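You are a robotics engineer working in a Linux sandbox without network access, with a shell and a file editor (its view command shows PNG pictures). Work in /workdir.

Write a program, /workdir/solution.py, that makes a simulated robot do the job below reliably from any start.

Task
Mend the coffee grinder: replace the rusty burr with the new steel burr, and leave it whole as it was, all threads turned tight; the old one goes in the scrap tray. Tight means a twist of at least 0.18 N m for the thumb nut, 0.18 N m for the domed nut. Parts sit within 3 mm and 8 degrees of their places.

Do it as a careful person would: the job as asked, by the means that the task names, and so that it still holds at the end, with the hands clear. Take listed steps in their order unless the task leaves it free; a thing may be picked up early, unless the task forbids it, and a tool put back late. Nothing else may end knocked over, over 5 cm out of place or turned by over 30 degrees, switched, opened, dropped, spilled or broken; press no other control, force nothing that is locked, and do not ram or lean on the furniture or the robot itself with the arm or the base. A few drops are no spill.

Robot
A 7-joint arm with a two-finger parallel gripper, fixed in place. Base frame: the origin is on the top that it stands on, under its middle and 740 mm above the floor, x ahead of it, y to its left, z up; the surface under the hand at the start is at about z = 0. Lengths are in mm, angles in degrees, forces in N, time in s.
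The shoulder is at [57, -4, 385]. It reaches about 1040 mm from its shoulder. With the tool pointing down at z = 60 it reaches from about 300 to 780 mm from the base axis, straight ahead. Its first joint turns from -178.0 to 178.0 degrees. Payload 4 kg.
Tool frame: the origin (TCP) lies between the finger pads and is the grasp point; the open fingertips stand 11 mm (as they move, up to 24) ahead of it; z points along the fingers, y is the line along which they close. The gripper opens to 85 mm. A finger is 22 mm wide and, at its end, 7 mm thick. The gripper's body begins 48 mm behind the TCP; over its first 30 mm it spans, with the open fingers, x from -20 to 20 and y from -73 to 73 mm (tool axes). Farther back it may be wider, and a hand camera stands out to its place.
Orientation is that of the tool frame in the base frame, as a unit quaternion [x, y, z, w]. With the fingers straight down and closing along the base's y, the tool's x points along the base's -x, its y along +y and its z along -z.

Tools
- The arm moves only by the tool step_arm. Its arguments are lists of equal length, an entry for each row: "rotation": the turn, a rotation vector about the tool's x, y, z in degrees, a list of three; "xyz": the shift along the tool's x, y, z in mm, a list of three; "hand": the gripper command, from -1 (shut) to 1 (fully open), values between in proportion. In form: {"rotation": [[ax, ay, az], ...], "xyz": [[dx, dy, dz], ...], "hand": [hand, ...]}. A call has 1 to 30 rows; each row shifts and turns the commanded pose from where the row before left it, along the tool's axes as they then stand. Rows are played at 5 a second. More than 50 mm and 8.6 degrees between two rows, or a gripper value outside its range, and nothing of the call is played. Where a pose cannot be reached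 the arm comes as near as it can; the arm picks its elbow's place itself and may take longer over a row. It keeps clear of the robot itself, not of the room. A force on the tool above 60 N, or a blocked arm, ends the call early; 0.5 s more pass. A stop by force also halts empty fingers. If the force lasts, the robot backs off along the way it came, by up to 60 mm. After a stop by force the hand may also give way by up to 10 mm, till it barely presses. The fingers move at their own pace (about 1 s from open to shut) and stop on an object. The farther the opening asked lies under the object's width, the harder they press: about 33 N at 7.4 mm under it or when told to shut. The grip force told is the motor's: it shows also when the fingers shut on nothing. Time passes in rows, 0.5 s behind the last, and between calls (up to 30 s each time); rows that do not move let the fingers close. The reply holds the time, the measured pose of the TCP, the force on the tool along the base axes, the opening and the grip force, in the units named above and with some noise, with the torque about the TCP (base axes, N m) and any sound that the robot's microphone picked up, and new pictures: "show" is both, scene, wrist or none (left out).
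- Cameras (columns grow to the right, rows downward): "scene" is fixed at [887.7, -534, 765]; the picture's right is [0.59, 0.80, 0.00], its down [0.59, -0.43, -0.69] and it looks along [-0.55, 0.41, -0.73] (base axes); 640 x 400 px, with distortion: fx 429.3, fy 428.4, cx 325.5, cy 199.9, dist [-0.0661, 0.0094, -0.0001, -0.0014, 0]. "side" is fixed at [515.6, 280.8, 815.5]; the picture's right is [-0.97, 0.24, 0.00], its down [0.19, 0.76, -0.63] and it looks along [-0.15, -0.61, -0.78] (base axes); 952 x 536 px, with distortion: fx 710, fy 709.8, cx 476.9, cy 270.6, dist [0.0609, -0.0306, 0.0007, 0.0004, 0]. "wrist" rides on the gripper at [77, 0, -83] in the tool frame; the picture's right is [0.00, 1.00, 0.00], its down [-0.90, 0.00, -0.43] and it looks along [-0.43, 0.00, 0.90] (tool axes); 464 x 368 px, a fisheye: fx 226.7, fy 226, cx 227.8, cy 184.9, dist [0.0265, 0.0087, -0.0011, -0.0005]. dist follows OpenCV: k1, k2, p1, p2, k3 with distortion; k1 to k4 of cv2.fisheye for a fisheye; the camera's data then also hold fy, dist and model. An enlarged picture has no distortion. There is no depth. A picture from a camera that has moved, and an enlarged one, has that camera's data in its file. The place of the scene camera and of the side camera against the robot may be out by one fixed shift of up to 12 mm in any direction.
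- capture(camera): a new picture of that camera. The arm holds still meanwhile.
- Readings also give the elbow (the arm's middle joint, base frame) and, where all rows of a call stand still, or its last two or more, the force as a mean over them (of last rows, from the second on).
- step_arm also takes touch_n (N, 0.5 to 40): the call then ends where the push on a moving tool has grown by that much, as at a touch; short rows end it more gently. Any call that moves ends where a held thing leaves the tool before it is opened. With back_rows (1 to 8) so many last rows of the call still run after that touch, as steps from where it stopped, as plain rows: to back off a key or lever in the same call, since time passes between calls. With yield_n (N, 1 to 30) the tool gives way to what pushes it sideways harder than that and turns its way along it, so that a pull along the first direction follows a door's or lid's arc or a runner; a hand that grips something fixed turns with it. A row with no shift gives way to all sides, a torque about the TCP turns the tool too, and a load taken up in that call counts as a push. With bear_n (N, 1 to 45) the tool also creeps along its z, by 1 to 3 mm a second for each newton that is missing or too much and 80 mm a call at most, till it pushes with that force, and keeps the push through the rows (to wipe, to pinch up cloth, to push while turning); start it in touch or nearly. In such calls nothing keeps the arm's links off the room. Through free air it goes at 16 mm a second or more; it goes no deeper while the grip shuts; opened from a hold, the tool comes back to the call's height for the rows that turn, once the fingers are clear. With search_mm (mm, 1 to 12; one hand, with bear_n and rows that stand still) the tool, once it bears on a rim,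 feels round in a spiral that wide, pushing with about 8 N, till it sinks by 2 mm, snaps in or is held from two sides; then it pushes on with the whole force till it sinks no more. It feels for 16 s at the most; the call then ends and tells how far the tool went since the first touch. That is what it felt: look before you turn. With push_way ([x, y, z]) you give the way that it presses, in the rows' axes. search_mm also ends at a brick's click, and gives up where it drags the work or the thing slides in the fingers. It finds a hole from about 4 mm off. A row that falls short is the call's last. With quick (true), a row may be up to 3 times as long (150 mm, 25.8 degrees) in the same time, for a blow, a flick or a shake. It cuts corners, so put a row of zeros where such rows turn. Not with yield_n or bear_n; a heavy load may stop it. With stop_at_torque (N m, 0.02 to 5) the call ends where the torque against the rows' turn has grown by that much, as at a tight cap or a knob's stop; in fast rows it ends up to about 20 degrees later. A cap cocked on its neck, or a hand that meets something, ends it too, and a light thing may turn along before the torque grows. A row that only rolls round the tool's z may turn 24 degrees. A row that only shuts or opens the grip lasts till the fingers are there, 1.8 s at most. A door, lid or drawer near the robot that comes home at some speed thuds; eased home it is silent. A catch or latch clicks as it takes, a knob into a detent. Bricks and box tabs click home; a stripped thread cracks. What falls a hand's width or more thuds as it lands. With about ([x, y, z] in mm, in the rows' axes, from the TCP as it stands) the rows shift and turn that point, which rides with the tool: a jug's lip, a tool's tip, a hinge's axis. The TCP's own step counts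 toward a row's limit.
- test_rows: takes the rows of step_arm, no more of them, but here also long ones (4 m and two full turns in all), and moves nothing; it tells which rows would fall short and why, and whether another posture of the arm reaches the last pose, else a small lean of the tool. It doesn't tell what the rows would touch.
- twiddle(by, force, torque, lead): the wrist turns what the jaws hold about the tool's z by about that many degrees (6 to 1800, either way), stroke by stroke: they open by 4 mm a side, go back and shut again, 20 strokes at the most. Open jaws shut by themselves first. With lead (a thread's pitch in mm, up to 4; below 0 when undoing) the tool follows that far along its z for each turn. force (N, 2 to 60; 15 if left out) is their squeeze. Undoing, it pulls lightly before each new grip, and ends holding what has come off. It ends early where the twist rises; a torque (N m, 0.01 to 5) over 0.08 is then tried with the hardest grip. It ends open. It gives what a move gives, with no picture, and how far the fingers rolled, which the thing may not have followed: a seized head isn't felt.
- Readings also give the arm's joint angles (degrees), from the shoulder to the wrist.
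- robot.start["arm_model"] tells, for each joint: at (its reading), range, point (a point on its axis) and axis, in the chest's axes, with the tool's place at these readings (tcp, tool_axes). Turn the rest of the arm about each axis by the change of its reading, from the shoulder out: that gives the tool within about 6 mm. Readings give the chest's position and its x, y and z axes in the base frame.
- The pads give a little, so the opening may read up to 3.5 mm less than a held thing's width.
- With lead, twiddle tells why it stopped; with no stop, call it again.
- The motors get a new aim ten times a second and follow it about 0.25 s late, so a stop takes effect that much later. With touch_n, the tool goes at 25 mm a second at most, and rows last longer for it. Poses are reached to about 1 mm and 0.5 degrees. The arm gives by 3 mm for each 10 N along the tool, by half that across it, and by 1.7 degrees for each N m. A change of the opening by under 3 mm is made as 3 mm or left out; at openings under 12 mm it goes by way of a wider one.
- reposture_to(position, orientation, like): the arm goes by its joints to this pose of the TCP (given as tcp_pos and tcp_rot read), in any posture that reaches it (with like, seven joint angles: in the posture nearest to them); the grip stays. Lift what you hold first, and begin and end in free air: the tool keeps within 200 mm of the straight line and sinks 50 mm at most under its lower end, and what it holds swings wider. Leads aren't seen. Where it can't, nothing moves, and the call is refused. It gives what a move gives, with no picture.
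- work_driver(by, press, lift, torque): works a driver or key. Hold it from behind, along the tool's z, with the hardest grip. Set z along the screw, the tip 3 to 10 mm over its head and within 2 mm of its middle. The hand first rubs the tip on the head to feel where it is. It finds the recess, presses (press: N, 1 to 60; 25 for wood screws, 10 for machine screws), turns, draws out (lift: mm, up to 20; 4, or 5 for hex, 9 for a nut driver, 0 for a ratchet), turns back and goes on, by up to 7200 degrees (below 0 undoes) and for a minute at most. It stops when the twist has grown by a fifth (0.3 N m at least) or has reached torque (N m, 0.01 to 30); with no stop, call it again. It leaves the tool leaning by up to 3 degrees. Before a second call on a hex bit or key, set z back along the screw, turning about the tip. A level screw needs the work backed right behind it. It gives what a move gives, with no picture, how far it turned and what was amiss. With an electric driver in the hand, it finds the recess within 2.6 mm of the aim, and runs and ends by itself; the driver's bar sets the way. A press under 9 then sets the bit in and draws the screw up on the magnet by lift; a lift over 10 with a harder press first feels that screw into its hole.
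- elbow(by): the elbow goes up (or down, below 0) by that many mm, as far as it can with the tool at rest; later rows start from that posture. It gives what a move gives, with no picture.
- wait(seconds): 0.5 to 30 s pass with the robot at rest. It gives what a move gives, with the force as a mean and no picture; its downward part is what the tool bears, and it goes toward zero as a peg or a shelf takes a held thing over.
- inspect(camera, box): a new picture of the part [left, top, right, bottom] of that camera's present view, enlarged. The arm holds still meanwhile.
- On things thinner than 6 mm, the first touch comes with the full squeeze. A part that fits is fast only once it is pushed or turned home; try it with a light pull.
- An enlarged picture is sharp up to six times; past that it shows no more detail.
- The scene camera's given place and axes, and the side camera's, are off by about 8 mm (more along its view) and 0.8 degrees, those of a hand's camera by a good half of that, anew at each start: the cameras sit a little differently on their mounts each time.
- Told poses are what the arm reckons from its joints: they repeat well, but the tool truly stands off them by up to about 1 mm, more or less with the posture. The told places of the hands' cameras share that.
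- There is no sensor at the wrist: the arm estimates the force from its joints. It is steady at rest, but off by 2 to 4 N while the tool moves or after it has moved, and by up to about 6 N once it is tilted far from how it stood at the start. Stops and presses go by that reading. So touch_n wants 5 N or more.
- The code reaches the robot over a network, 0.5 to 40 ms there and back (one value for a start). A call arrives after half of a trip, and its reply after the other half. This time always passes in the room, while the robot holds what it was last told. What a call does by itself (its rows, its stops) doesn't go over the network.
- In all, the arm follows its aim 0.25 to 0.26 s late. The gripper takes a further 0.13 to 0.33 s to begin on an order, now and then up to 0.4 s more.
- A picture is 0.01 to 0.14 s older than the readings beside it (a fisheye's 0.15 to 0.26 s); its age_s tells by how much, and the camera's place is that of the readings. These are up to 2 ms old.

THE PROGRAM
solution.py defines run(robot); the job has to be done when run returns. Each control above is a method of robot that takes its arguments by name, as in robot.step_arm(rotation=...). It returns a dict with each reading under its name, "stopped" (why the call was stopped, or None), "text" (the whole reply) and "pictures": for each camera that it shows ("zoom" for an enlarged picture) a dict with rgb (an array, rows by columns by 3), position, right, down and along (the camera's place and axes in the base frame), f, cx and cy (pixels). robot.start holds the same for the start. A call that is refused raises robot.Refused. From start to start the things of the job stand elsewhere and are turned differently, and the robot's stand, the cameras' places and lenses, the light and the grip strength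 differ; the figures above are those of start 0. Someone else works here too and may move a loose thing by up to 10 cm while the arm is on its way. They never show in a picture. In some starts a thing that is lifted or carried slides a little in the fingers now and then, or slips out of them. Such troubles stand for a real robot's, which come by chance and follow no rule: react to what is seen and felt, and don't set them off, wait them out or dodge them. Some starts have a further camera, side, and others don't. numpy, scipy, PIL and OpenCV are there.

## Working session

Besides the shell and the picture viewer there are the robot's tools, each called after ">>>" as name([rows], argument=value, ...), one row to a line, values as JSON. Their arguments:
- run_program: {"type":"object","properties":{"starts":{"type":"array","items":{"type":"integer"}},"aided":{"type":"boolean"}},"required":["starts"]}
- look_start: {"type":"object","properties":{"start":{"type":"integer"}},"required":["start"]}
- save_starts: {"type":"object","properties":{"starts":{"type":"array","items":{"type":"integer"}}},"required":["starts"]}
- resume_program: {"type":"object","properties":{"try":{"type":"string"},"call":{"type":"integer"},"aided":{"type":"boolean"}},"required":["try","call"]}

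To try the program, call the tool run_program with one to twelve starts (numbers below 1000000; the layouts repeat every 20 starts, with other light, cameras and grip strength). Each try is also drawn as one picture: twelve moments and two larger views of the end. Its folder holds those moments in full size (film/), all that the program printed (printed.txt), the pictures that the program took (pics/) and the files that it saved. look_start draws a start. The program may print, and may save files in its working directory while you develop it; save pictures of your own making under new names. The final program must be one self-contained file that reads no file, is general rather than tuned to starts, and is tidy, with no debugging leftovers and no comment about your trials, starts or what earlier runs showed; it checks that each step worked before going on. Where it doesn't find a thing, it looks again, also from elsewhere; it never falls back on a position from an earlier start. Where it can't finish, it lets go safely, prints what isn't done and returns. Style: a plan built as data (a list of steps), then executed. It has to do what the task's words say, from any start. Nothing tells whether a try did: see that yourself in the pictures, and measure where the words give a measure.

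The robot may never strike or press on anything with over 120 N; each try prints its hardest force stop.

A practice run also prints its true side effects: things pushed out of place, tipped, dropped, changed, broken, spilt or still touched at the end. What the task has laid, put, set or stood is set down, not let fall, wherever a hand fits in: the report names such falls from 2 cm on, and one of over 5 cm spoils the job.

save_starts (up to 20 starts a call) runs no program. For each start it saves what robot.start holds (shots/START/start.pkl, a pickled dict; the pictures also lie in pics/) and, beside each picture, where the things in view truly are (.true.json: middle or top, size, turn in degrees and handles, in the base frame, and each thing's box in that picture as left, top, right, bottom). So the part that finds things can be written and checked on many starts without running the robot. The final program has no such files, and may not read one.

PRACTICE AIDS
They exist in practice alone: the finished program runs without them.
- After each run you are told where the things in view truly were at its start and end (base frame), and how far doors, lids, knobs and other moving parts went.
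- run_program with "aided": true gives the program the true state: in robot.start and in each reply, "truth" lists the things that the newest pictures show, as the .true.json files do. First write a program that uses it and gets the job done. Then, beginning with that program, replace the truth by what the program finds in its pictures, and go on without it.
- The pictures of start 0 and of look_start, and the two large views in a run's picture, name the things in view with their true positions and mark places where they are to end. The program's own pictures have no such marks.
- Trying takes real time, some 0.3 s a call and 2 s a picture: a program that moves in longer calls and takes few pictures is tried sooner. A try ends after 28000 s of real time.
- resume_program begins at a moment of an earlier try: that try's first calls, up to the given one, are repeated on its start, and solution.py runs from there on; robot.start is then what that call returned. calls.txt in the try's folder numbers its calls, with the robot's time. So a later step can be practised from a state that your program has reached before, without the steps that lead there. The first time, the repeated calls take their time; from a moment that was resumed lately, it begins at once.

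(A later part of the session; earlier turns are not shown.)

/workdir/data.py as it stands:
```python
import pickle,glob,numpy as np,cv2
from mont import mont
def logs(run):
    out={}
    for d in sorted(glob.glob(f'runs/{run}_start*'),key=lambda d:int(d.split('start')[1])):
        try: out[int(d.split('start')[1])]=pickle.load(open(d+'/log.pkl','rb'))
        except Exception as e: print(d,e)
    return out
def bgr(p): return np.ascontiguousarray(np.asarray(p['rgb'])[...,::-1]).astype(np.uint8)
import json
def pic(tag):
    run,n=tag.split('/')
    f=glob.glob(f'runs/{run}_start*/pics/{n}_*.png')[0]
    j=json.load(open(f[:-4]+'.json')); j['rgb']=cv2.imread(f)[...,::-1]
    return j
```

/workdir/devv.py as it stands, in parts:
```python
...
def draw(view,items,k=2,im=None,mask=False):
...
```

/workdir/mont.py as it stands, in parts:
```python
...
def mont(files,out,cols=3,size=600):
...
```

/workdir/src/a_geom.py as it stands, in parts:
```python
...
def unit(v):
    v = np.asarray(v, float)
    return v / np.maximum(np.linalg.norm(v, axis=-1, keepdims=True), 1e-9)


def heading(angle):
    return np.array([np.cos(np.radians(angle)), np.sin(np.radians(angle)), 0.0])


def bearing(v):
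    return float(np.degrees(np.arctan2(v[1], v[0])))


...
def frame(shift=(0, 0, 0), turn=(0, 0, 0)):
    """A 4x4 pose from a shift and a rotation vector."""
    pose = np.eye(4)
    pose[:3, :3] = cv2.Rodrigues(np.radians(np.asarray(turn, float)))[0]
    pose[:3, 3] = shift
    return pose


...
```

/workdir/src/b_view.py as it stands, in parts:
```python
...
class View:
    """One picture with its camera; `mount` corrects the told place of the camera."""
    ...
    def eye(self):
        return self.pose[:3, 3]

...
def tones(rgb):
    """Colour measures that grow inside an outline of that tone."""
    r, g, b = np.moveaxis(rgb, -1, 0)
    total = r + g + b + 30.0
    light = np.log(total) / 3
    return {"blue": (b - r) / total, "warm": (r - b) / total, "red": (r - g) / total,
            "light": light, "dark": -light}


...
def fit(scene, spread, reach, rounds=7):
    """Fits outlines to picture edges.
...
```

View /workdir/v/a.png

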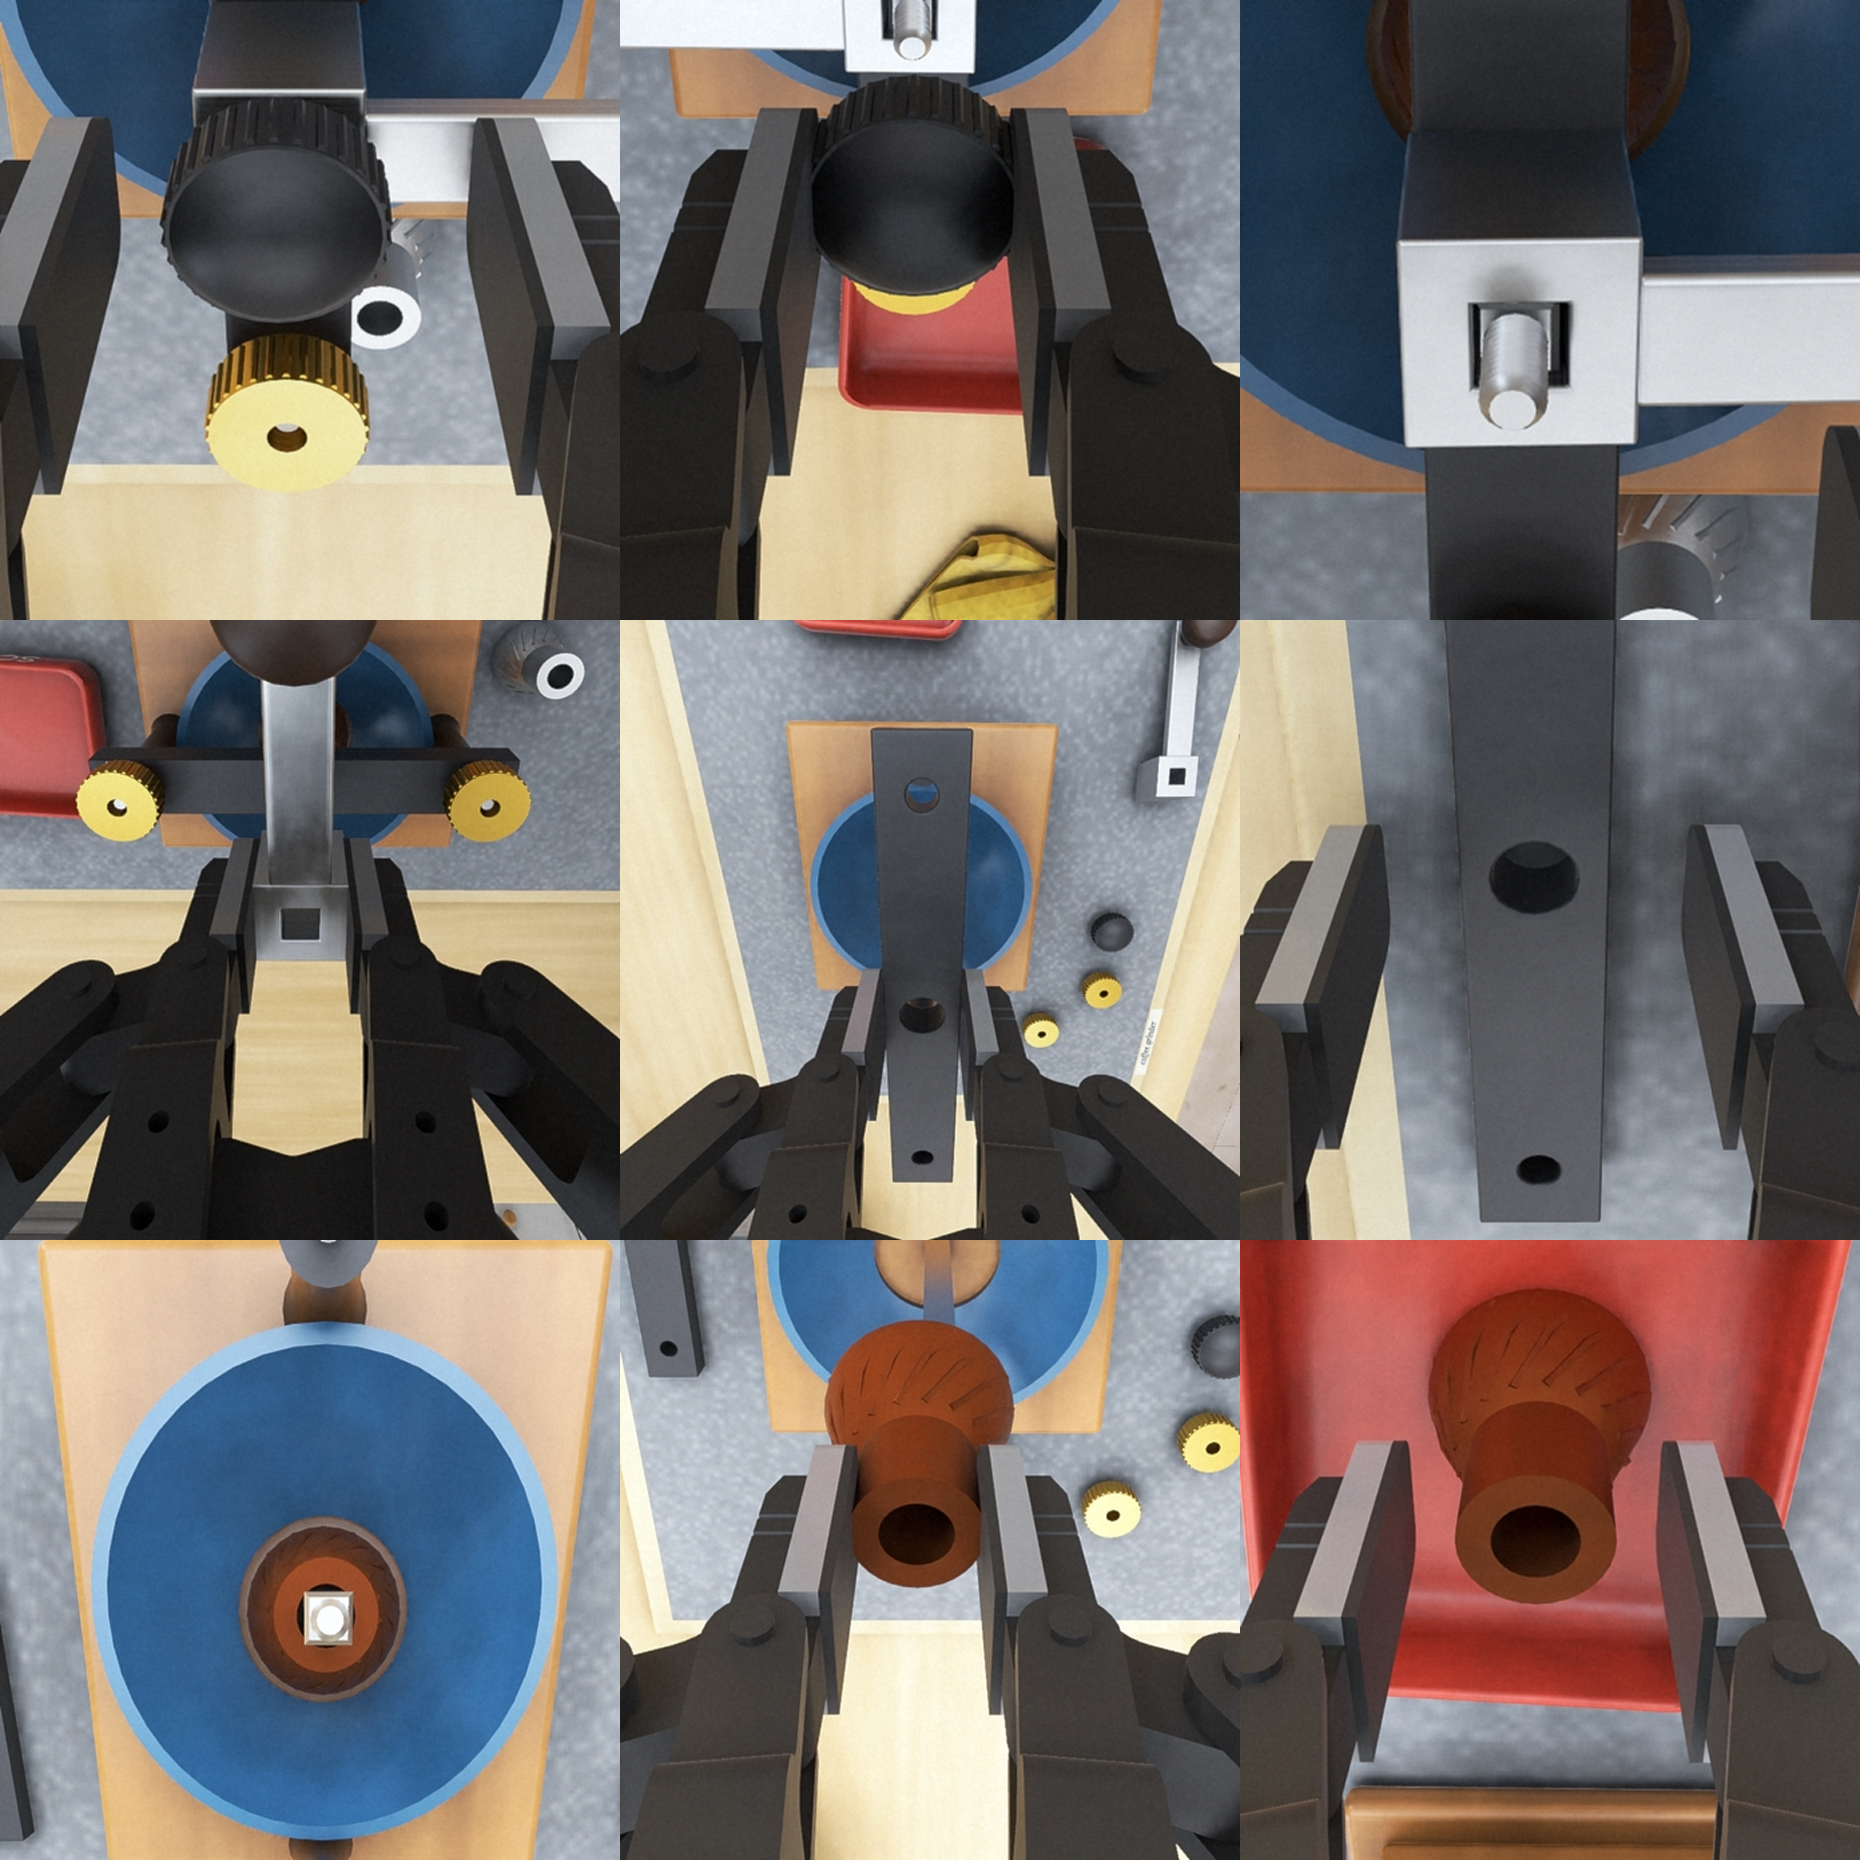

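```bash
cd /workdir; cat > src/c_shapes.py <<'E'
# ---------------------------------------------------------------- shapes of the parts
# A shape takes the eye's place in the part's frame and lists the edges that show from there.
# A part's frame has its origin in the middle of the underside and z along its hole.

STUD_X = 62.0


def facing(eye, points, normal):
    return np.sum(unit(eye - points) * normal, axis=-1)


def ring(eye, radius, z, tone, x=0.0, when=lambda top, side: top > 0.1):
    """A level circle; when(top, side) picks its points by how a top face and a side face there face the eye."""
    a = np.linspace(0, 2 * np.pi, int(np.clip(5 * radius, 24, 120)), endpoint=False)
    out = np.column_stack([np.cos(a), np.sin(a), 0 * a])
    points = radius * out + [x, 0, z]
    keep = when(facing(eye, points, UP), facing(eye, points, out))
    return points[keep], np.cross(UP, out)[keep], out[keep], tone


def line(start, end, outward, tone, gap=2.0):
    start, end = np.asarray(start, float), np.asarray(end, float)
    count = max(int(np.linalg.norm(end - start) / gap), 2)
    points = start + (np.arange(count)[:, None] + 0.5) / count * (end - start)
    return points, np.tile(unit(end - start), (count, 1)), np.tile(np.asarray(outward, float), (count, 1)), tone


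def flanks(eye, radius, low, high, tone):
    """The two side edges of an upright cylinder."""
    distance = np.hypot(*eye[:2])
    if distance < 1.2 * radius:
        return []
    ways = [heading(bearing(eye) + side * np.degrees(np.arccos(radius / distance))) for side in (-1, 1)]
    return [line(radius * way + low * UP, radius * way + high * UP, way, tone, 1.5) for way in ways]


def drum(eye, radius, low, high, tone):
    """The silhouette of an upright cylinder."""
    return [ring(eye, radius, high, tone, when=lambda top, side: top * side < 0),
            ring(eye, radius, low, tone, when=lambda top, side: top * side > 0),
            *flanks(eye, radius, low, high, tone)]


def ball(eye, centre, radius, tone):
    way = unit(eye - centre)
    dip = radius / np.linalg.norm(eye - centre)
    first = unit(np.cross(way, [0.6, 0.8, 0.0]))
    a = np.linspace(0, 2 * np.pi, 48, endpoint=False)[:, None]
    out = first * np.cos(a) + np.cross(way, first) * np.sin(a)
    return centre + radius * (dip * way + np.sqrt(1 - dip ** 2) * out), np.cross(way, out), out, tone


def oblong(low, high, z, tone, gap=2.0):
    """The four edges of a level rectangle: two along x, then two along y."""
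    (x0, y0), (x1, y1) = low, high
    return [line((x0, y0, z), (x1, y0, z), (0, -1, 0), tone, gap), line((x0, y1, z), (x1, y1, z), (0, 1, 0), tone, gap),
            line((x0, y0, z), (x0, y1, z), (-1, 0, 0), tone, gap), line((x1, y0, z), (x1, y1, z), (1, 0, 0), tone, gap)]


def block(eye, low, high, tone, gap=2.0):
    """The level edges in the silhouette of a box."""
    pieces = []
    for z, up in ((high[2], UP), (low[2], -UP)):
        for edge in oblong(low[:2], high[:2], z, tone, gap):
            if facing(eye, edge[0][0], up) * facing(eye, edge[0][0], edge[2][0]) < 0:
                pieces.append(edge)
    return pieces


def grinder_shape(eye):
    return [*oblong((-75, -64), (75, 64), 66.5, "any", 4.0), ring(eye, 52.5, 97, "blue"), ring(eye, 48.8, 97, "dark")]


def bowl_shape(eye):
    return [ring(eye, 52.5, 97, "blue")]


def stud_tip_shape(eye):
    return [ring(eye, 2.1, 0, "light")]


def thumb_nut_shape(eye):
    return [*drum(eye, 13.2, 0, 15, "gold"), ring(eye, 3.2, 15, "any"),
            ring(eye, 13.0, 15, "light", when=lambda top, side: (top > 0.1) & (side > 0))]


def domed_nut_shape(eye):
    return drum(eye, 13.0, 0, 14, "dark")


def burr_shape(eye, tone="light"):
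    return [ring(eye, 11, 42, tone), ring(eye, 6, 42, "dark"), *flanks(eye, 11, 24, 41, "any"),
            ring(eye, 18.5, 0, "any", when=lambda top, side: side > -0.1)]


def rusty_burr_shape(eye):
    return burr_shape(eye, "any")


def bridge_shape(eye):
    return [*block(eye, (-76, -11, 0), (76, 11, 12), "dark", 2.5), ring(eye, 6.5, 12, "any"),
            ring(eye, 3.75, 12, "any", -STUD_X), ring(eye, 3.75, 12, "any", STUD_X)]


def crank_shape(eye):
    hub = oblong((-11, -11), (11, 11), 25, "any", 1.2)[:3] + oblong((-5, -5), (5, 5), 25, "dark", 1.2)
    return [*hub, *oblong((13, -7), (58, 7), 24, "any")[:2], ball(eye, np.array([72.0, 0, 39]), 12, "dark")]


def tray_shape(eye):
    return oblong((-48, -45), (48, 45), 23, "red", 3.0)[:2] + oblong((-55, -38), (55, 38), 23, "red", 3.0)[2:]


E
python3 - <<'E'
s=open('/workdir/src/b_view.py').read()
s=s.replace('''"warm": (r - b) / total,''','''"gold": (r + g - 2 * b) / total,''')
open('/workdir/src/b_view.py','w').write(s)
E
cat > t3.py <<'E'
from devv import *
np.set_printoptions(linewidth=200,suppress=True)
V=[View(pic(t)) for t in ('002/004','002/006','002/015')]
G=frame([480,-195,0])
def scene(x):
    m=frame(x[:3],x[3:6]); g=G@frame([x[6],x[7],0],[0,0,x[8]]); out=[]
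    for v in V:
        v.pose=v.told@m
        out+=[(v,grinder_shape,g)]+[(v,thumb_nut_shape,g@frame([k*62,0,125])) for k in(-1,1)]
    return out
x,q=fit(scene,[4,4,4,.7,.7,.7,.5,.5,.3],24,10); print(x.round(2),q)
M=frame(x[:3],x[3:6]); pickle.dump(M,open('M0.pkl','wb'))
ims=[]
def one(tag,items,spread=(2,2,.01,.01,.01,2),reach=20):
    v=View(pic(tag),M)
    def sc(x): return [(v,s,items[0][1]@frame(x[:3],x[3:])@inv(items[0][1])@p) for s,p in items]
    x,q=fit(sc,spread,reach); print(tag,x.round(2),round(q,2))
    ims.append(draw(v,[(s,p) for _,s,p in sc(x)]))
at=lambda x,y,z,a=0:G@frame([x,y,z],[0,0,a])
one('002/015',[(grinder_shape,G),(thumb_nut_shape,at(62,0,125)),(thumb_nut_shape,at(-62,0,125)),(domed_nut_shape,at(0,0,150)),(bridge_shape,at(0,0,113))])
one('002/006',[(grinder_shape,G),(domed_nut_shape,at(0,0,150)),(crank_shape,at(0,0,125,-90)),(tray_shape,at(172,20,9,-4))])
one('003/058',[(grinder_shape,G),(domed_nut_shape,at(0,0,150)),(crank_shape,at(0,0,125,-90))])
one('005/087',[(grinder_shape,G),(crank_shape,at(0,0,125,-90)),(stud_tip_shape,at(0,0,161))])
one('006/289',[(grinder_shape,G),(bridge_shape,at(0,0,113)),(stud_tip_shape,at(-62,0,137))])
one('006/311',[(grinder_shape,G),(rusty_burr_shape,at(0,0,69))])
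mont(ims,'v/a.png',3,660)
E
python3 t3.py
```

```text
[ 3.3  -0.74 -3.72  0.57 -0.28  0.38 -1.33  1.02 -0.51] 0.7427611351013184
002/015 [-1.34  0.98 -0.    0.   -0.   -0.36] 0.61
002/006 [-1.21  0.98 -0.    0.    0.   -0.52] 0.63
003/058 [ 0.06  0.94  0.   -0.    0.   -0.86] 0.38
005/087 [-0.08  0.47 -0.    0.   -0.   -0.18] 0.44
006/289 [ 1.3   1.05 -0.    0.   -0.   -1.61] 0.64
006/311 [ 0.41 -1.12  0.    0.    0.    0.36] 0.1
```

View /workdir/v/a.png

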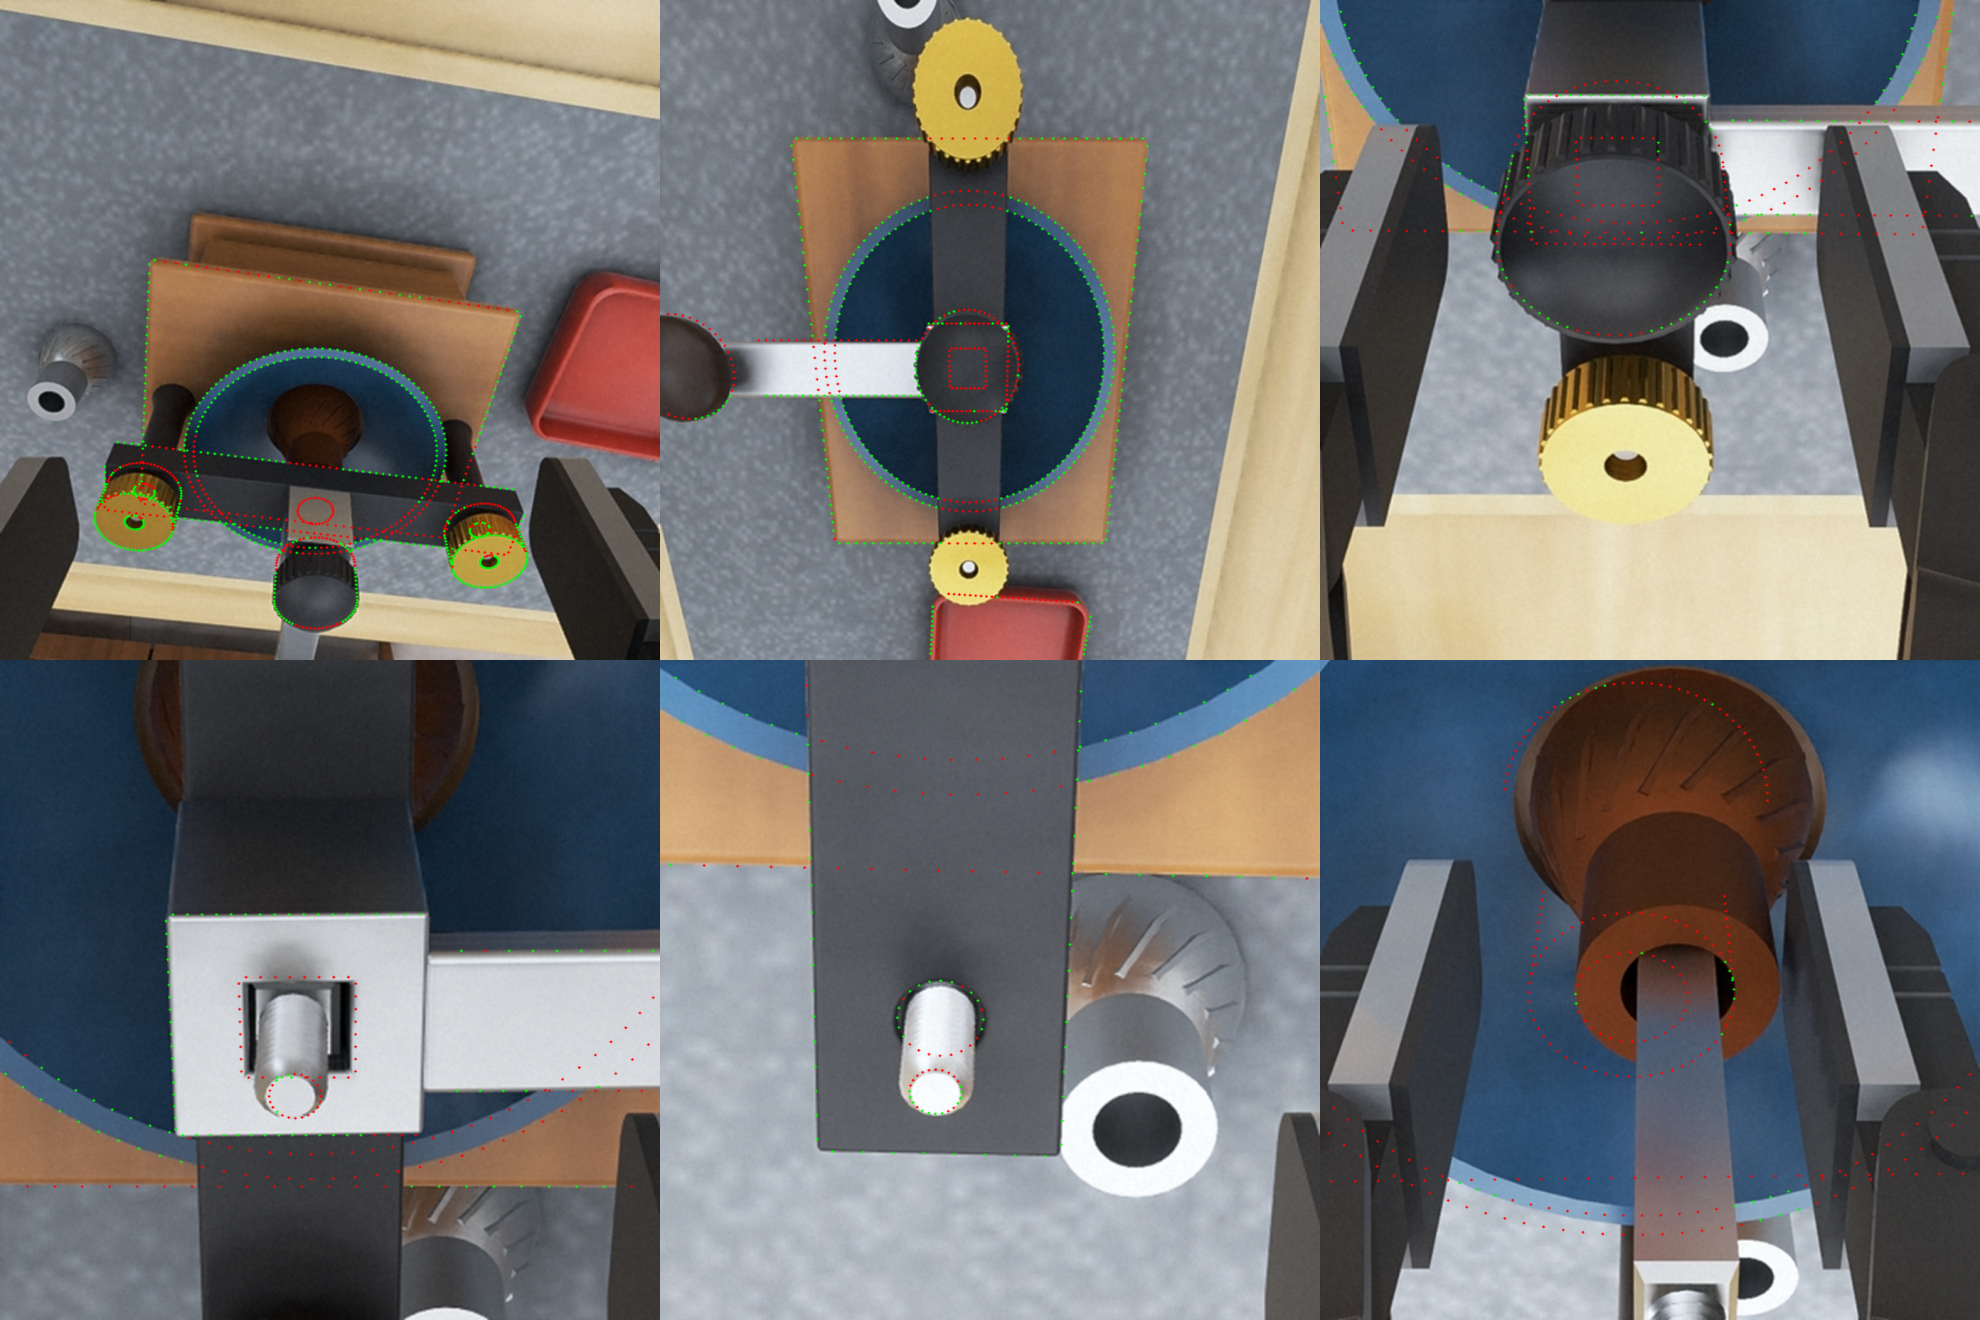

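```bash
cd /workdir; cat > t4.py <<'E'
from devv import *
np.set_printoptions(linewidth=200,suppress=True)
L=logs('007'); M2=pickle.load(open('M2.pkl','rb'))
def tr(s):
    t=[x for x in L[s][0]['truth'] if x['name']=='bridge bar'][0]
    return frame([*t['centre'][:2],0],[0,0,t['yaw']])
def S(sx,sy,z,cx=0,cy=0):
    p=frame([cx,cy,z]); p[0,0]=sx; p[1,1]=sy; return p
M3={};GG={};X=[];ims=[]
for s in L:
    V=[View(e['pic']) for e in L[s] if e['tag']=='cal']; G=tr(s); f0=V[0].focal.copy()
    def scene(x):
        m=frame(x[:3],x[3:6]); g=G@frame([x[6],x[7],0],[0,0,x[8]]); out=[]
        for v in V:
            v.pose=v.told@m
            out+=[(v,grinder_shape,g)]+[(v,lambda e:[ring(e,13.2,15,'light'),ring(e,3.2,15,'dark')],g@frame([k*62,0,125])) for k in(-1,1)]
        return out
    x,q=fit(scene,[5,5,5,.7,.7,.7,1,1,.3],36,9); print(s,x.round(2),round(q,2)); M3[s]=frame(x[:3],x[3:6]); g=GG[s]=G@frame([x[6],x[7],0],[0,0,x[8]])
    def many(f,spread,reach=10):
        x,q=fit(lambda x:[(v,a,b) for v in V for a,b in f(x)],spread,reach); return [*x,q]
    c=g@frame(turn=[0,0,-90])
    r=[]
    r+=many(lambda x:[(lambda e:[ball(e,np.zeros(3),12,'any')],c@frame([72+x[0],x[1],164+x[2]])@np.diag([1+x[3]/12]*3+[1]))],[2,1,2,1])
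    r+=many(lambda x:[(lambda e:oblong((16,-7),(55,7),0,'light')[:2],c@frame(turn=[0,0,x[2]])@S(1,1+x[0]/7,149+x[1]))],[1,2,1])
    r+=many(lambda x:[(lambda e:[ring(e,13,0,'any',when=lambda t,s:s<-0.05)],g@S(1+x[0]/13,1+x[0]/13,165+x[1]))],[.5,2])
    r+=many(lambda x:[(lambda e:[ring(e,13,0,'any',when=lambda t,s:s>0.1)],g@S(1,1,153+x[0]))],[2])
    r+=many(lambda x:[(lambda e:[ring(e,13.2,0,'any',when=lambda t,s:s>0.1)],g@S(1,1,129+x[0],k*62)) for k in(-1,1)],[2])
    X.append(r)
    if s in (1,3,16):
        ims.append(draw(V[1],[(grinder_shape,g),(crank_shape,c@frame([0,0,125])),(domed_nut_shape,g@frame([0,0,153]))]+[(thumb_nut_shape,g@frame([k*62,0,125])) for k in(-1,1)]))
print(np.array(X).round(2)); print(np.median(X,0).round(2))
pickle.dump((M3,GG),open('M3.pkl','wb'))
mont(ims,'v/a.png',3,660)
E
python3 t4.py
```

```text
1 [-2.56 -0.31 -2.16  0.18  0.65 -0.07  0.32  0.04 -0.05] 0.83
2 [-1.98  1.73 10.12 -0.04 -0.95 -0.08  0.33  0.35  0.19] 0.83
3 [ 3.3   3.15  3.36 -0.29 -0.13 -0.11 -0.14 -0.24  0.03] 0.81
4 [-2.18 -2.45 -2.45 -0.04  0.19 -0.1   0.48 -0.05 -0.05] 0.69
5 [ 0.57 -1.3  -2.37 -0.62 -0.09 -0.13 -0.2   0.01 -0.17] 0.81
8 [ 0.78  1.96  4.57  0.06 -0.11  0.33 -1.06 -0.6   0.15] 0.76
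10 [ 0.94 -2.92 -1.48  0.37 -0.22 -0.05 -0.56  0.44 -0.01] 0.81
11 [ 4.43 -3.95  6.94  0.03  0.2   0.1   0.02  0.03  0.01] 0.77
14 [ 1.26  2.72 -3.47  0.3  -0.41  0.1   0.9  -0.12  0.13] 0.83
16 [-1.05 -2.    2.71 -0.19  0.37 -0.54  0.08 -0.01  0.  ] 0.69
17 [ 1.73  5.38 -1.81  0.1   0.09 -0.16 -0.82  0.73 -0.02] 0.74
19 [ 1.46 -7.43 -8.53 -0.03  0.41 -0.29  0.24 -0.26  0.03] 0.81
[[ 0.14  0.    2.79 -0.04  1.   -0.13  0.72  0.02  0.92  0.35 -0.69  0.88  2.34  0.92  1.38  0.93]
 [-0.19  0.08  3.05 -0.1   0.98 -0.21  0.77  0.11  0.95  0.41 -0.83  0.79  1.84  0.94  1.36  0.95]
 [-0.07 -0.03  3.34 -0.12  0.97 -0.13  1.25  0.03  0.99  0.48 -1.6   0.85  2.61  0.91  1.51  0.89]
 [ 0.    0.44  3.88 -0.06  0.8  -0.05 -2.67  0.4   0.71  0.38 -1.23  0.74  2.03  0.75  1.31  0.81]
 [ 0.33 -0.04  1.83  0.06  0.88 -0.19  0.6   0.23  0.98  0.32 -0.52  0.81  2.15  0.91  1.39  0.97]
 [-0.19  0.19  3.68 -0.03  0.9  -0.26  1.47  0.55  0.93 -0.16  1.09  0.68  2.56  0.75  1.56  0.79]
 [ 0.01 -0.07  3.19 -0.02  0.92 -0.28  1.12 -0.1   0.95  0.33 -0.36  0.75  2.01  0.78  1.36  0.93]
 [ 0.19  0.1   2.98 -0.03  0.99 -0.18  1.56  0.41  0.9   0.2  -0.01  0.76  2.44  0.72  1.46  0.86]
 [ 0.07  0.24  2.43  0.03  0.98 -0.16  0.39  0.09  0.97  0.18 -0.25  0.76  1.92  0.93  1.26  0.95]
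 [ 0.24  0.65  0.75  0.18  0.8  -0.26  0.43  0.11  0.49 -0.3  -0.66  0.73  1.23  0.73  1.39  0.59]
 [ 0.02  0.38  2.72 -0.25  0.74 -0.32  1.33  0.53  0.82  0.29 -0.11  0.81  2.18  0.87  1.43  0.86]
 [-0.14 -0.24  3.29 -0.03  0.93 -0.16  0.59 -0.01  0.98  0.31 -0.36  0.78  2.16  0.88  1.32  0.95]]
[ 0.01  0.09  3.01 -0.03  0.93 -0.19  0.74  0.11  0.94  0.32 -0.44  0.77  2.16  0.88  1.39  0.91]
```

```bash
cd /workdir; cat > t5.py <<'E'
from devv import *
np.set_printoptions(linewidth=200,suppress=True)
L=logs('007'); M3,GG=pickle.load(open('M3.pkl','rb'))
for s in L:
    E=[e for e in L[s] if e['tag']=='cal']
    print(s,GG[s][:2,3].round())
    for e in E:
        v=View(e['pic'],M3[s]); 
        def scene(x):
            g=frame(x[:3])@GG[s]@frame(turn=[0,0,x[3]])
            return [(v,grinder_shape,g)]+[(v,lambda e:[ring(e,13.2,15,'light'),ring(e,3.2,15,'dark')],g@frame([k*62,0,125])) for k in(-1,1)]
        x,q=fit(scene,[2,2,2,1],4)
        def scene2(x):
            g=frame(x[:3])@GG[s]@frame([0,0,100],x[3:6])@frame([0,0,-100])
            return [(v,grinder_shape,g)]+[(v,lambda e:[ring(e,13.2,15,'light'),ring(e,3.2,15,'dark')],g@frame([k*62,0,125])) for k in(-1,1)]
        x2,q2=fit(scene2,[2,2,2,1,1,1],4)
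        if s in (1,4,8,16,17): print('   ',x.round(2),round(q,2),x2.round(2),round(q2,2),e['r']['joint angles'],e['r']['time_s'],e['pic'].get('age_s'))
E
python3 t5.py
```

```text
1 [682. -53.]
    [ 0.23 -0.17 -0.18  0.03] 0.81 [ 0.24 -0.19 -0.17 -0.02 -0.15  0.08] 0.81 [15.7, 61.1, 51.9, 55.6, -44.3, 79.7, -114.2] 9.7 0.165
    [-0.21 -0.06 -0.09 -0.06] 0.86 [-0.21 -0.06 -0.12  0.06 -0.05 -0.07] 0.86 [13.2, 52.7, 36.0, 66.4, -30.1, 69.5, -27.9] 12.8 0.174
    [-0.04  0.16 -0.01 -0.06] 0.81 [-0.03  0.16 -0.01 -0.06 -0.07 -0.09] 0.81 [0.3, 50.3, 15.0, 64.9, -12.5, 66.5, 54.8] 16.0 0.192
    [0.11 0.12 0.3  0.19] 0.86 [ 0.11  0.12  0.34  0.01 -0.09  0.19] 0.86 [-8.6, 55.4, -5.3, 53.3, 4.7, 71.7, 134.1] 19.1 0.168
2 [654.  25.]
3 [445. 380.]
4 [654.  25.]
    [-0.52 -1.08  0.66  0.19] 0.85 [-0.52 -1.08  0.6   0.16 -0.09  0.18] 0.85 [22.9, 55.5, 43.5, 64.2, -36.2, 73.0, -114.9] 9.5 0.242
    [ 0.23  0.47  0.87 -0.02] 0.81 [ 0.21  0.48  0.87  0.14 -0.03 -0.03] 0.81 [16.3, 46.7, 23.5, 74.4, -19.2, 62.3, -33.2] 12.6 0.25
    [ 0.04 -0.11  0.39 -0.05] 0.87 [ 0.04 -0.11  0.39 -0.03  0.02 -0.05] 0.87 [1.2, 45.9, 1.4, 73.1, -1.3, 61.0, 48.0] 15.8 0.225
    [-0.01  0.05 -0.28  0.16] 0.78 [-0.02  0.03 -0.28 -0.01 -0.25  0.25] 0.79 [-8.6, 52.9, -20.8, 62.2, 17.6, 68.1, 126.2] 18.9 0.246
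5 [445. 480.]
8 [ 479. -196.]
    [ 0.3  -0.48 -0.28  0.13] 0.84 [ 0.32 -0.49 -0.19 -0.17  0.26  0.13] 0.85 [-6.5, 36.6, 25.4, 96.2, -18.7, 51.4, -120.5] 10.1 0.179
    [-0.04  0.01  0.08 -0.03] 0.81 [-0.03  0.01  0.06 -0.06  0.1   0.  ] 0.81 [-22.6, 31.5, 0.5, 102.7, -0.5, 45.6, -46.3] 13.2 0.173
    [-0.06 -0.02  0.07  0.02] 0.85 [-0.06 -0.02  0.01  0.09  0.11  0.02] 0.85 [-43.6, 34.2, -24.3, 102.1, 18.3, 47.7, 30.9] 16.3 0.167
    [ 0.29  0.26 -0.36  0.1 ] 0.81 [ 0.32  0.27 -0.34  0.03  0.22  0.03] 0.81 [-55.4, 44.8, -47.3, 93.9, 37.1, 58.4, 106.4] 19.5 0.161
10 [ 202. -406.]
11 [445. 480.]
14 [584.  26.]
16 [430. -95.]
    [-0.03  0.04  0.3  -0.02] 0.86 [-0.03  0.04  0.32  0.07  0.01 -0.02] 0.87 [5.2, 27.8, 24.1, 112.0, -16.3, 43.4, -121.1] 9.9 0.253
    [ 0.61  0.13 -0.66  0.18] 0.83 [ 0.62  0.13 -0.68  0.02  0.09  0.21] 0.83 [-12.2, 24.0, -0.8, 117.6, 0.9, 38.6, -48.4] 13.1 0.229
    [-0.15 -0.2  -0.41 -0.02] 0.86 [-0.15 -0.2  -0.43  0.03  0.04 -0.02] 0.85 [-35.8, 26.0, -24.4, 117.3, 16.1, 39.8, 32.0] 16.2 0.239
    [-0.72  0.09 -0.93  0.07] 0.85 [-0.71  0.09 -0.93  0.02  0.02  0.07] 0.84 [-50.1, 36.7, -48.5, 110.2, 35.7, 49.4, 103.3] 19.3 0.248
17 [ 479. -194.]
    [ 0.58 -0.74 -0.28  0.07] 0.87 [ 0.58 -0.74 -0.26 -0.01  0.08  0.08] 0.87 [-18.9, 35.0, 6.4, 95.5, -5.0, 49.7, -132.2] 8.9 0.23
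    [-0.09  0.04  0.26 -0.15] 0.82 [-0.09  0.04  0.25 -0.01  0.02 -0.14] 0.82 [-35.7, 33.2, -18.9, 102.3, 14.0, 46.6, -59.7] 12.0 0.216
    [ 0.04 -0.05  0.08  0.19] 0.87 [ 0.03 -0.06  0.06  0.1  -0.01  0.19] 0.86 [-55.2, 39.5, -43.6, 101.5, 33.5, 52.8, 17.4] 15.1 0.215
    [ 0.01  0.04 -0.2  -0.05] 0.83 [ 0.02  0.03 -0.21  0.11  0.07 -0.06] 0.83 [-62.1, 52.9, -63.8, 93.9, 50.9, 66.7, 95.4] 18.3 0.224
19 [ 430. -145.]
```

```bash
cd /workdir; cat > t6.py <<'E'
from devv import *
np.set_printoptions(linewidth=200,suppress=True)
L=logs('007'); M3,GG=pickle.load(open('M3.pkl','rb'))
ims=[]
def tool(r): return frame(r['tcp_pos'],Rot.from_quat(r['tcp_rot']).as_rotvec(degrees=True))
for s in L:
    e=[e for e in L[s] if e['tag']=='fing'][0]
    v=View(e['pic'],M3[s]); T=tool(e['r'])
    c=inv(T)@v.told
    print(s,c[:3,3].round(2),Rot.from_matrix(c[:3,:3]).as_rotvec(degrees=True).round(2),e['r']['opening'],e['r']['tcp_rot'])
    if s in(1,3,16):
        v.blocks=[(T,(np.array([-11,k*42.5,-27]),np.array([11,k*49.5,10.5]))) for k in(-1,1)]
        im=draw(v,[],k=4,mask=True)
        ims+=[im[350:1350,:700],im[350:1350,-700:]]
cv2.imwrite('v/a.png',cv2.resize(np.hstack(ims),None,fx=.47,fy=.47,interpolation=cv2.INTER_AREA))
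E
python3 t6.py
```

```text
1 [ 76.65  -0.73 -83.19] [-20.09 -20.08  88.34] 85.2 [0.423, 0.906, -0.001, -0.002]
2 [ 76.54  -0.49 -83.5 ] [-20.04 -19.96  88.41] 85.1 [0.362, 0.932, 0.0, 0.0]
3 [ 76.54  -0.55 -83.39] [-20.08 -19.93  88.41] 85.1 [0.006, 1.0, -0.002, -0.002]
4 [ 76.69  -0.26 -83.27] [-19.94 -20.01  88.46] 85.0 [0.363, 0.932, 0.0, -0.003]
5 [ 76.21  -0.05 -83.51] [-19.84 -19.99  88.37] 85.2 [-0.053, 0.999, 0.001, 0.002]
8 [ 76.38  -0.11 -83.78] [-19.87 -20.01  88.38] 85.3 [0.571, 0.821, 0.002, -0.002]
10 [ 76.57  -0.36 -83.53] [-20.   -20.01  88.39] 85.3 [0.845, 0.534, 0.003, -0.001]
11 [ 76.62  -0.2  -83.17] [-19.87 -20.    88.28] 85.1 [-0.054, 0.999, 0.002, 0.001]
14 [ 76.66  -0.35 -83.26] [-19.95 -20.1   88.53] 85.2 [0.358, 0.934, 0.001, -0.002]
16 [ 76.38  -0.42 -83.35] [-19.89 -19.95  88.46] 85.1 [0.496, 0.868, 0.002, 0.0]
17 [ 76.67  -0.58 -83.43] [-19.91 -20.02  88.25] 85.1 [0.574, 0.819, 0.002, 0.0]
19 [ 76.56  -0.47 -83.11] [-20.07 -20.01  88.31] 85.0 [0.549, 0.836, 0.002, -0.001]
```

View /workdir/v/a.png

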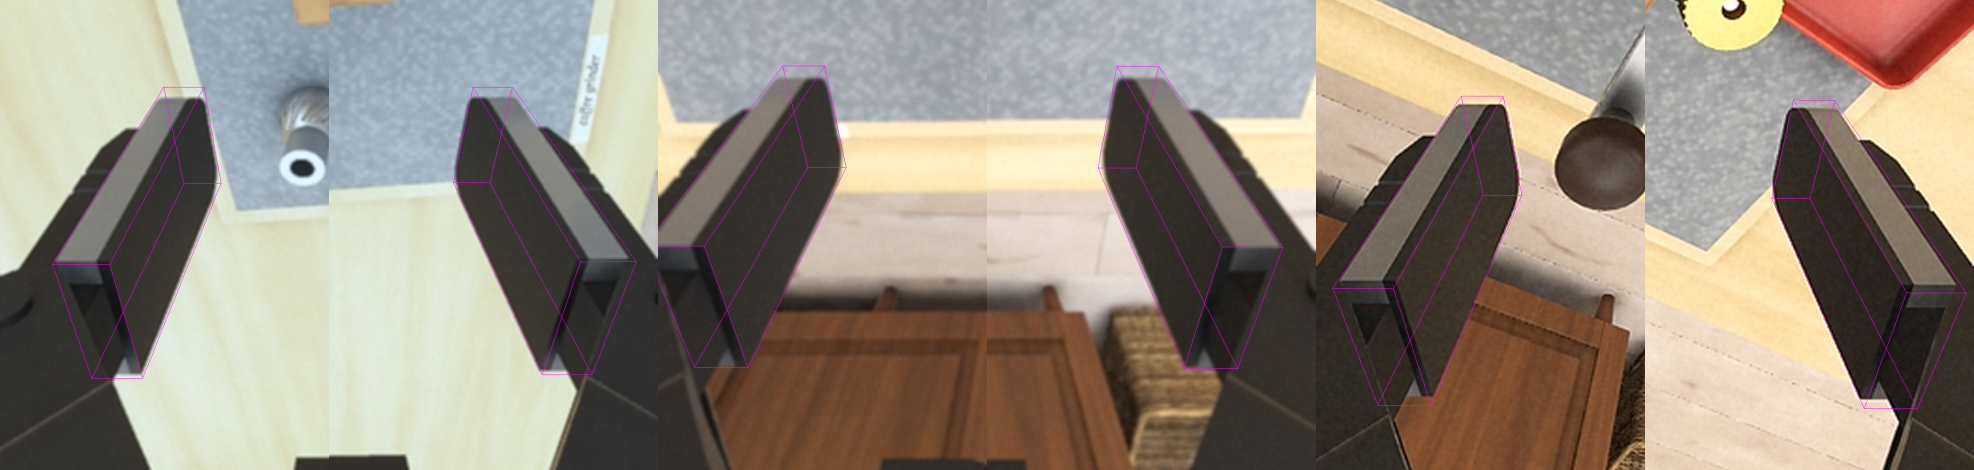

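```bash
cd /workdir; cat > t6.py <<'E'
from devv import *
np.set_printoptions(linewidth=200,suppress=True)
L=logs('007'); M3,GG=pickle.load(open('M3.pkl','rb'))
ims=[];X=[]
def tool(r): return frame(r['tcp_pos'],Rot.from_quat(r['tcp_rot']).as_rotvec(degrees=True))
def edges(k):
    return [line((-11,k*42.5,-24),(-11,k*42.5,3),(0,-k,0),'dark',1),
      line((11,k*49.5,-25),(11,k*49.5,4),(0,k,0),'any',1),
      line((11,k*43.7,-25),(11,k*43.7,4),(0,-k,0),'light',1),
      line((-5,k*42.5,10.5),(5,k*42.5,10.5),(0,0,1),'dark',.7),
      line((11,k*44.5,-27),(11,k*49,-27),(0,0,-1),'light',.5),
      line((-11,k*42.8,-27),(-11,k*43.5,-27),(0,0,-1),'dark',.3),
      line((9,k*43.3,9),(9,k*48.5,9),(0,0,1),'dark',.5)]
for s in L:
    e=[e for e in L[s] if e['tag']=='fing'][0]
    v=View(e['pic'],M3[s]); T=tool(e['r'])
    def scene(x):
        out=[]
        for k in(-1,1):
            E=edges(k)
            for i in range(7):
                d=[0,k*x[i],0] if i<3 else [0,0,x[i]]
                out.append((v,lambda e,p=E[i]:[p],T@frame([0,x[7],0])@frame(d)))
        return out
    x,q=fit(scene,[1]*8,4,9); X.append([*x,q]); print(s,x.round(2),round(q,2),e['r']['opening'])
    if s in(1,3,16):
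        im=draw(v,[(a,b) for _,a,b in scene(x)],k=4)
        ims+=[im[350:1350,:700],im[350:1350,-700:]]
print(np.mean(X,0).round(2),np.std(X,0).round(2))
cv2.imwrite('v/a.png',cv2.resize(np.hstack(ims),None,fx=.47,fy=.47,interpolation=cv2.INTER_AREA))
E
python3 t6.py
```

```text
1 [ 0.25 -0.29  0.32 -0.13  0.39  0.65  0.95 -0.27] 1.0 85.2
2 [ 0.28 -0.17  0.49 -0.07  0.45  0.6   1.21 -0.05] 0.99 85.1
3 [ 0.38 -0.12  0.39 -0.76 -0.03  0.18  0.72  0.05] 0.99 85.1
4 [ 0.54  0.28  0.87 -0.83  0.26  0.18  1.19 -0.02] 0.98 85.0
5 [ 0.13 -0.41  0.26  0.15  0.4   0.71  1.09 -0.04] 0.98 85.2
8 [ 0.08 -0.57  0.07 -0.95 -0.85 -0.44 -0.53  0.33] 0.95 85.3
10 [ 0.18 -0.36  0.31 -0.45 -0.07  0.14  0.49  0.2 ] 0.99 85.3
11 [ 0.4  -0.    0.51  0.01  0.87 -0.24  1.49  0.2 ] 0.98 85.1
14 [ 0.21 -0.26  0.41 -0.01  0.43 -0.43  1.2  -0.1 ] 0.99 85.2
16 [ 0.15 -0.3   0.44  0.73  1.07  0.    1.86 -0.16] 0.98 85.1
17 [ 0.11 -0.41  0.33 -0.36 -0.15  0.16  0.68 -0.34] 0.99 85.1
19 [ 0.19 -0.31  0.35  0.16  0.6   0.79  1.04  0.16] 0.99 85.0
[ 0.24 -0.24  0.4  -0.21  0.28  0.19  0.95 -0.    0.98] [0.13 0.21 0.18 0.46 0.49 0.41 0.57 0.19 0.01]
```

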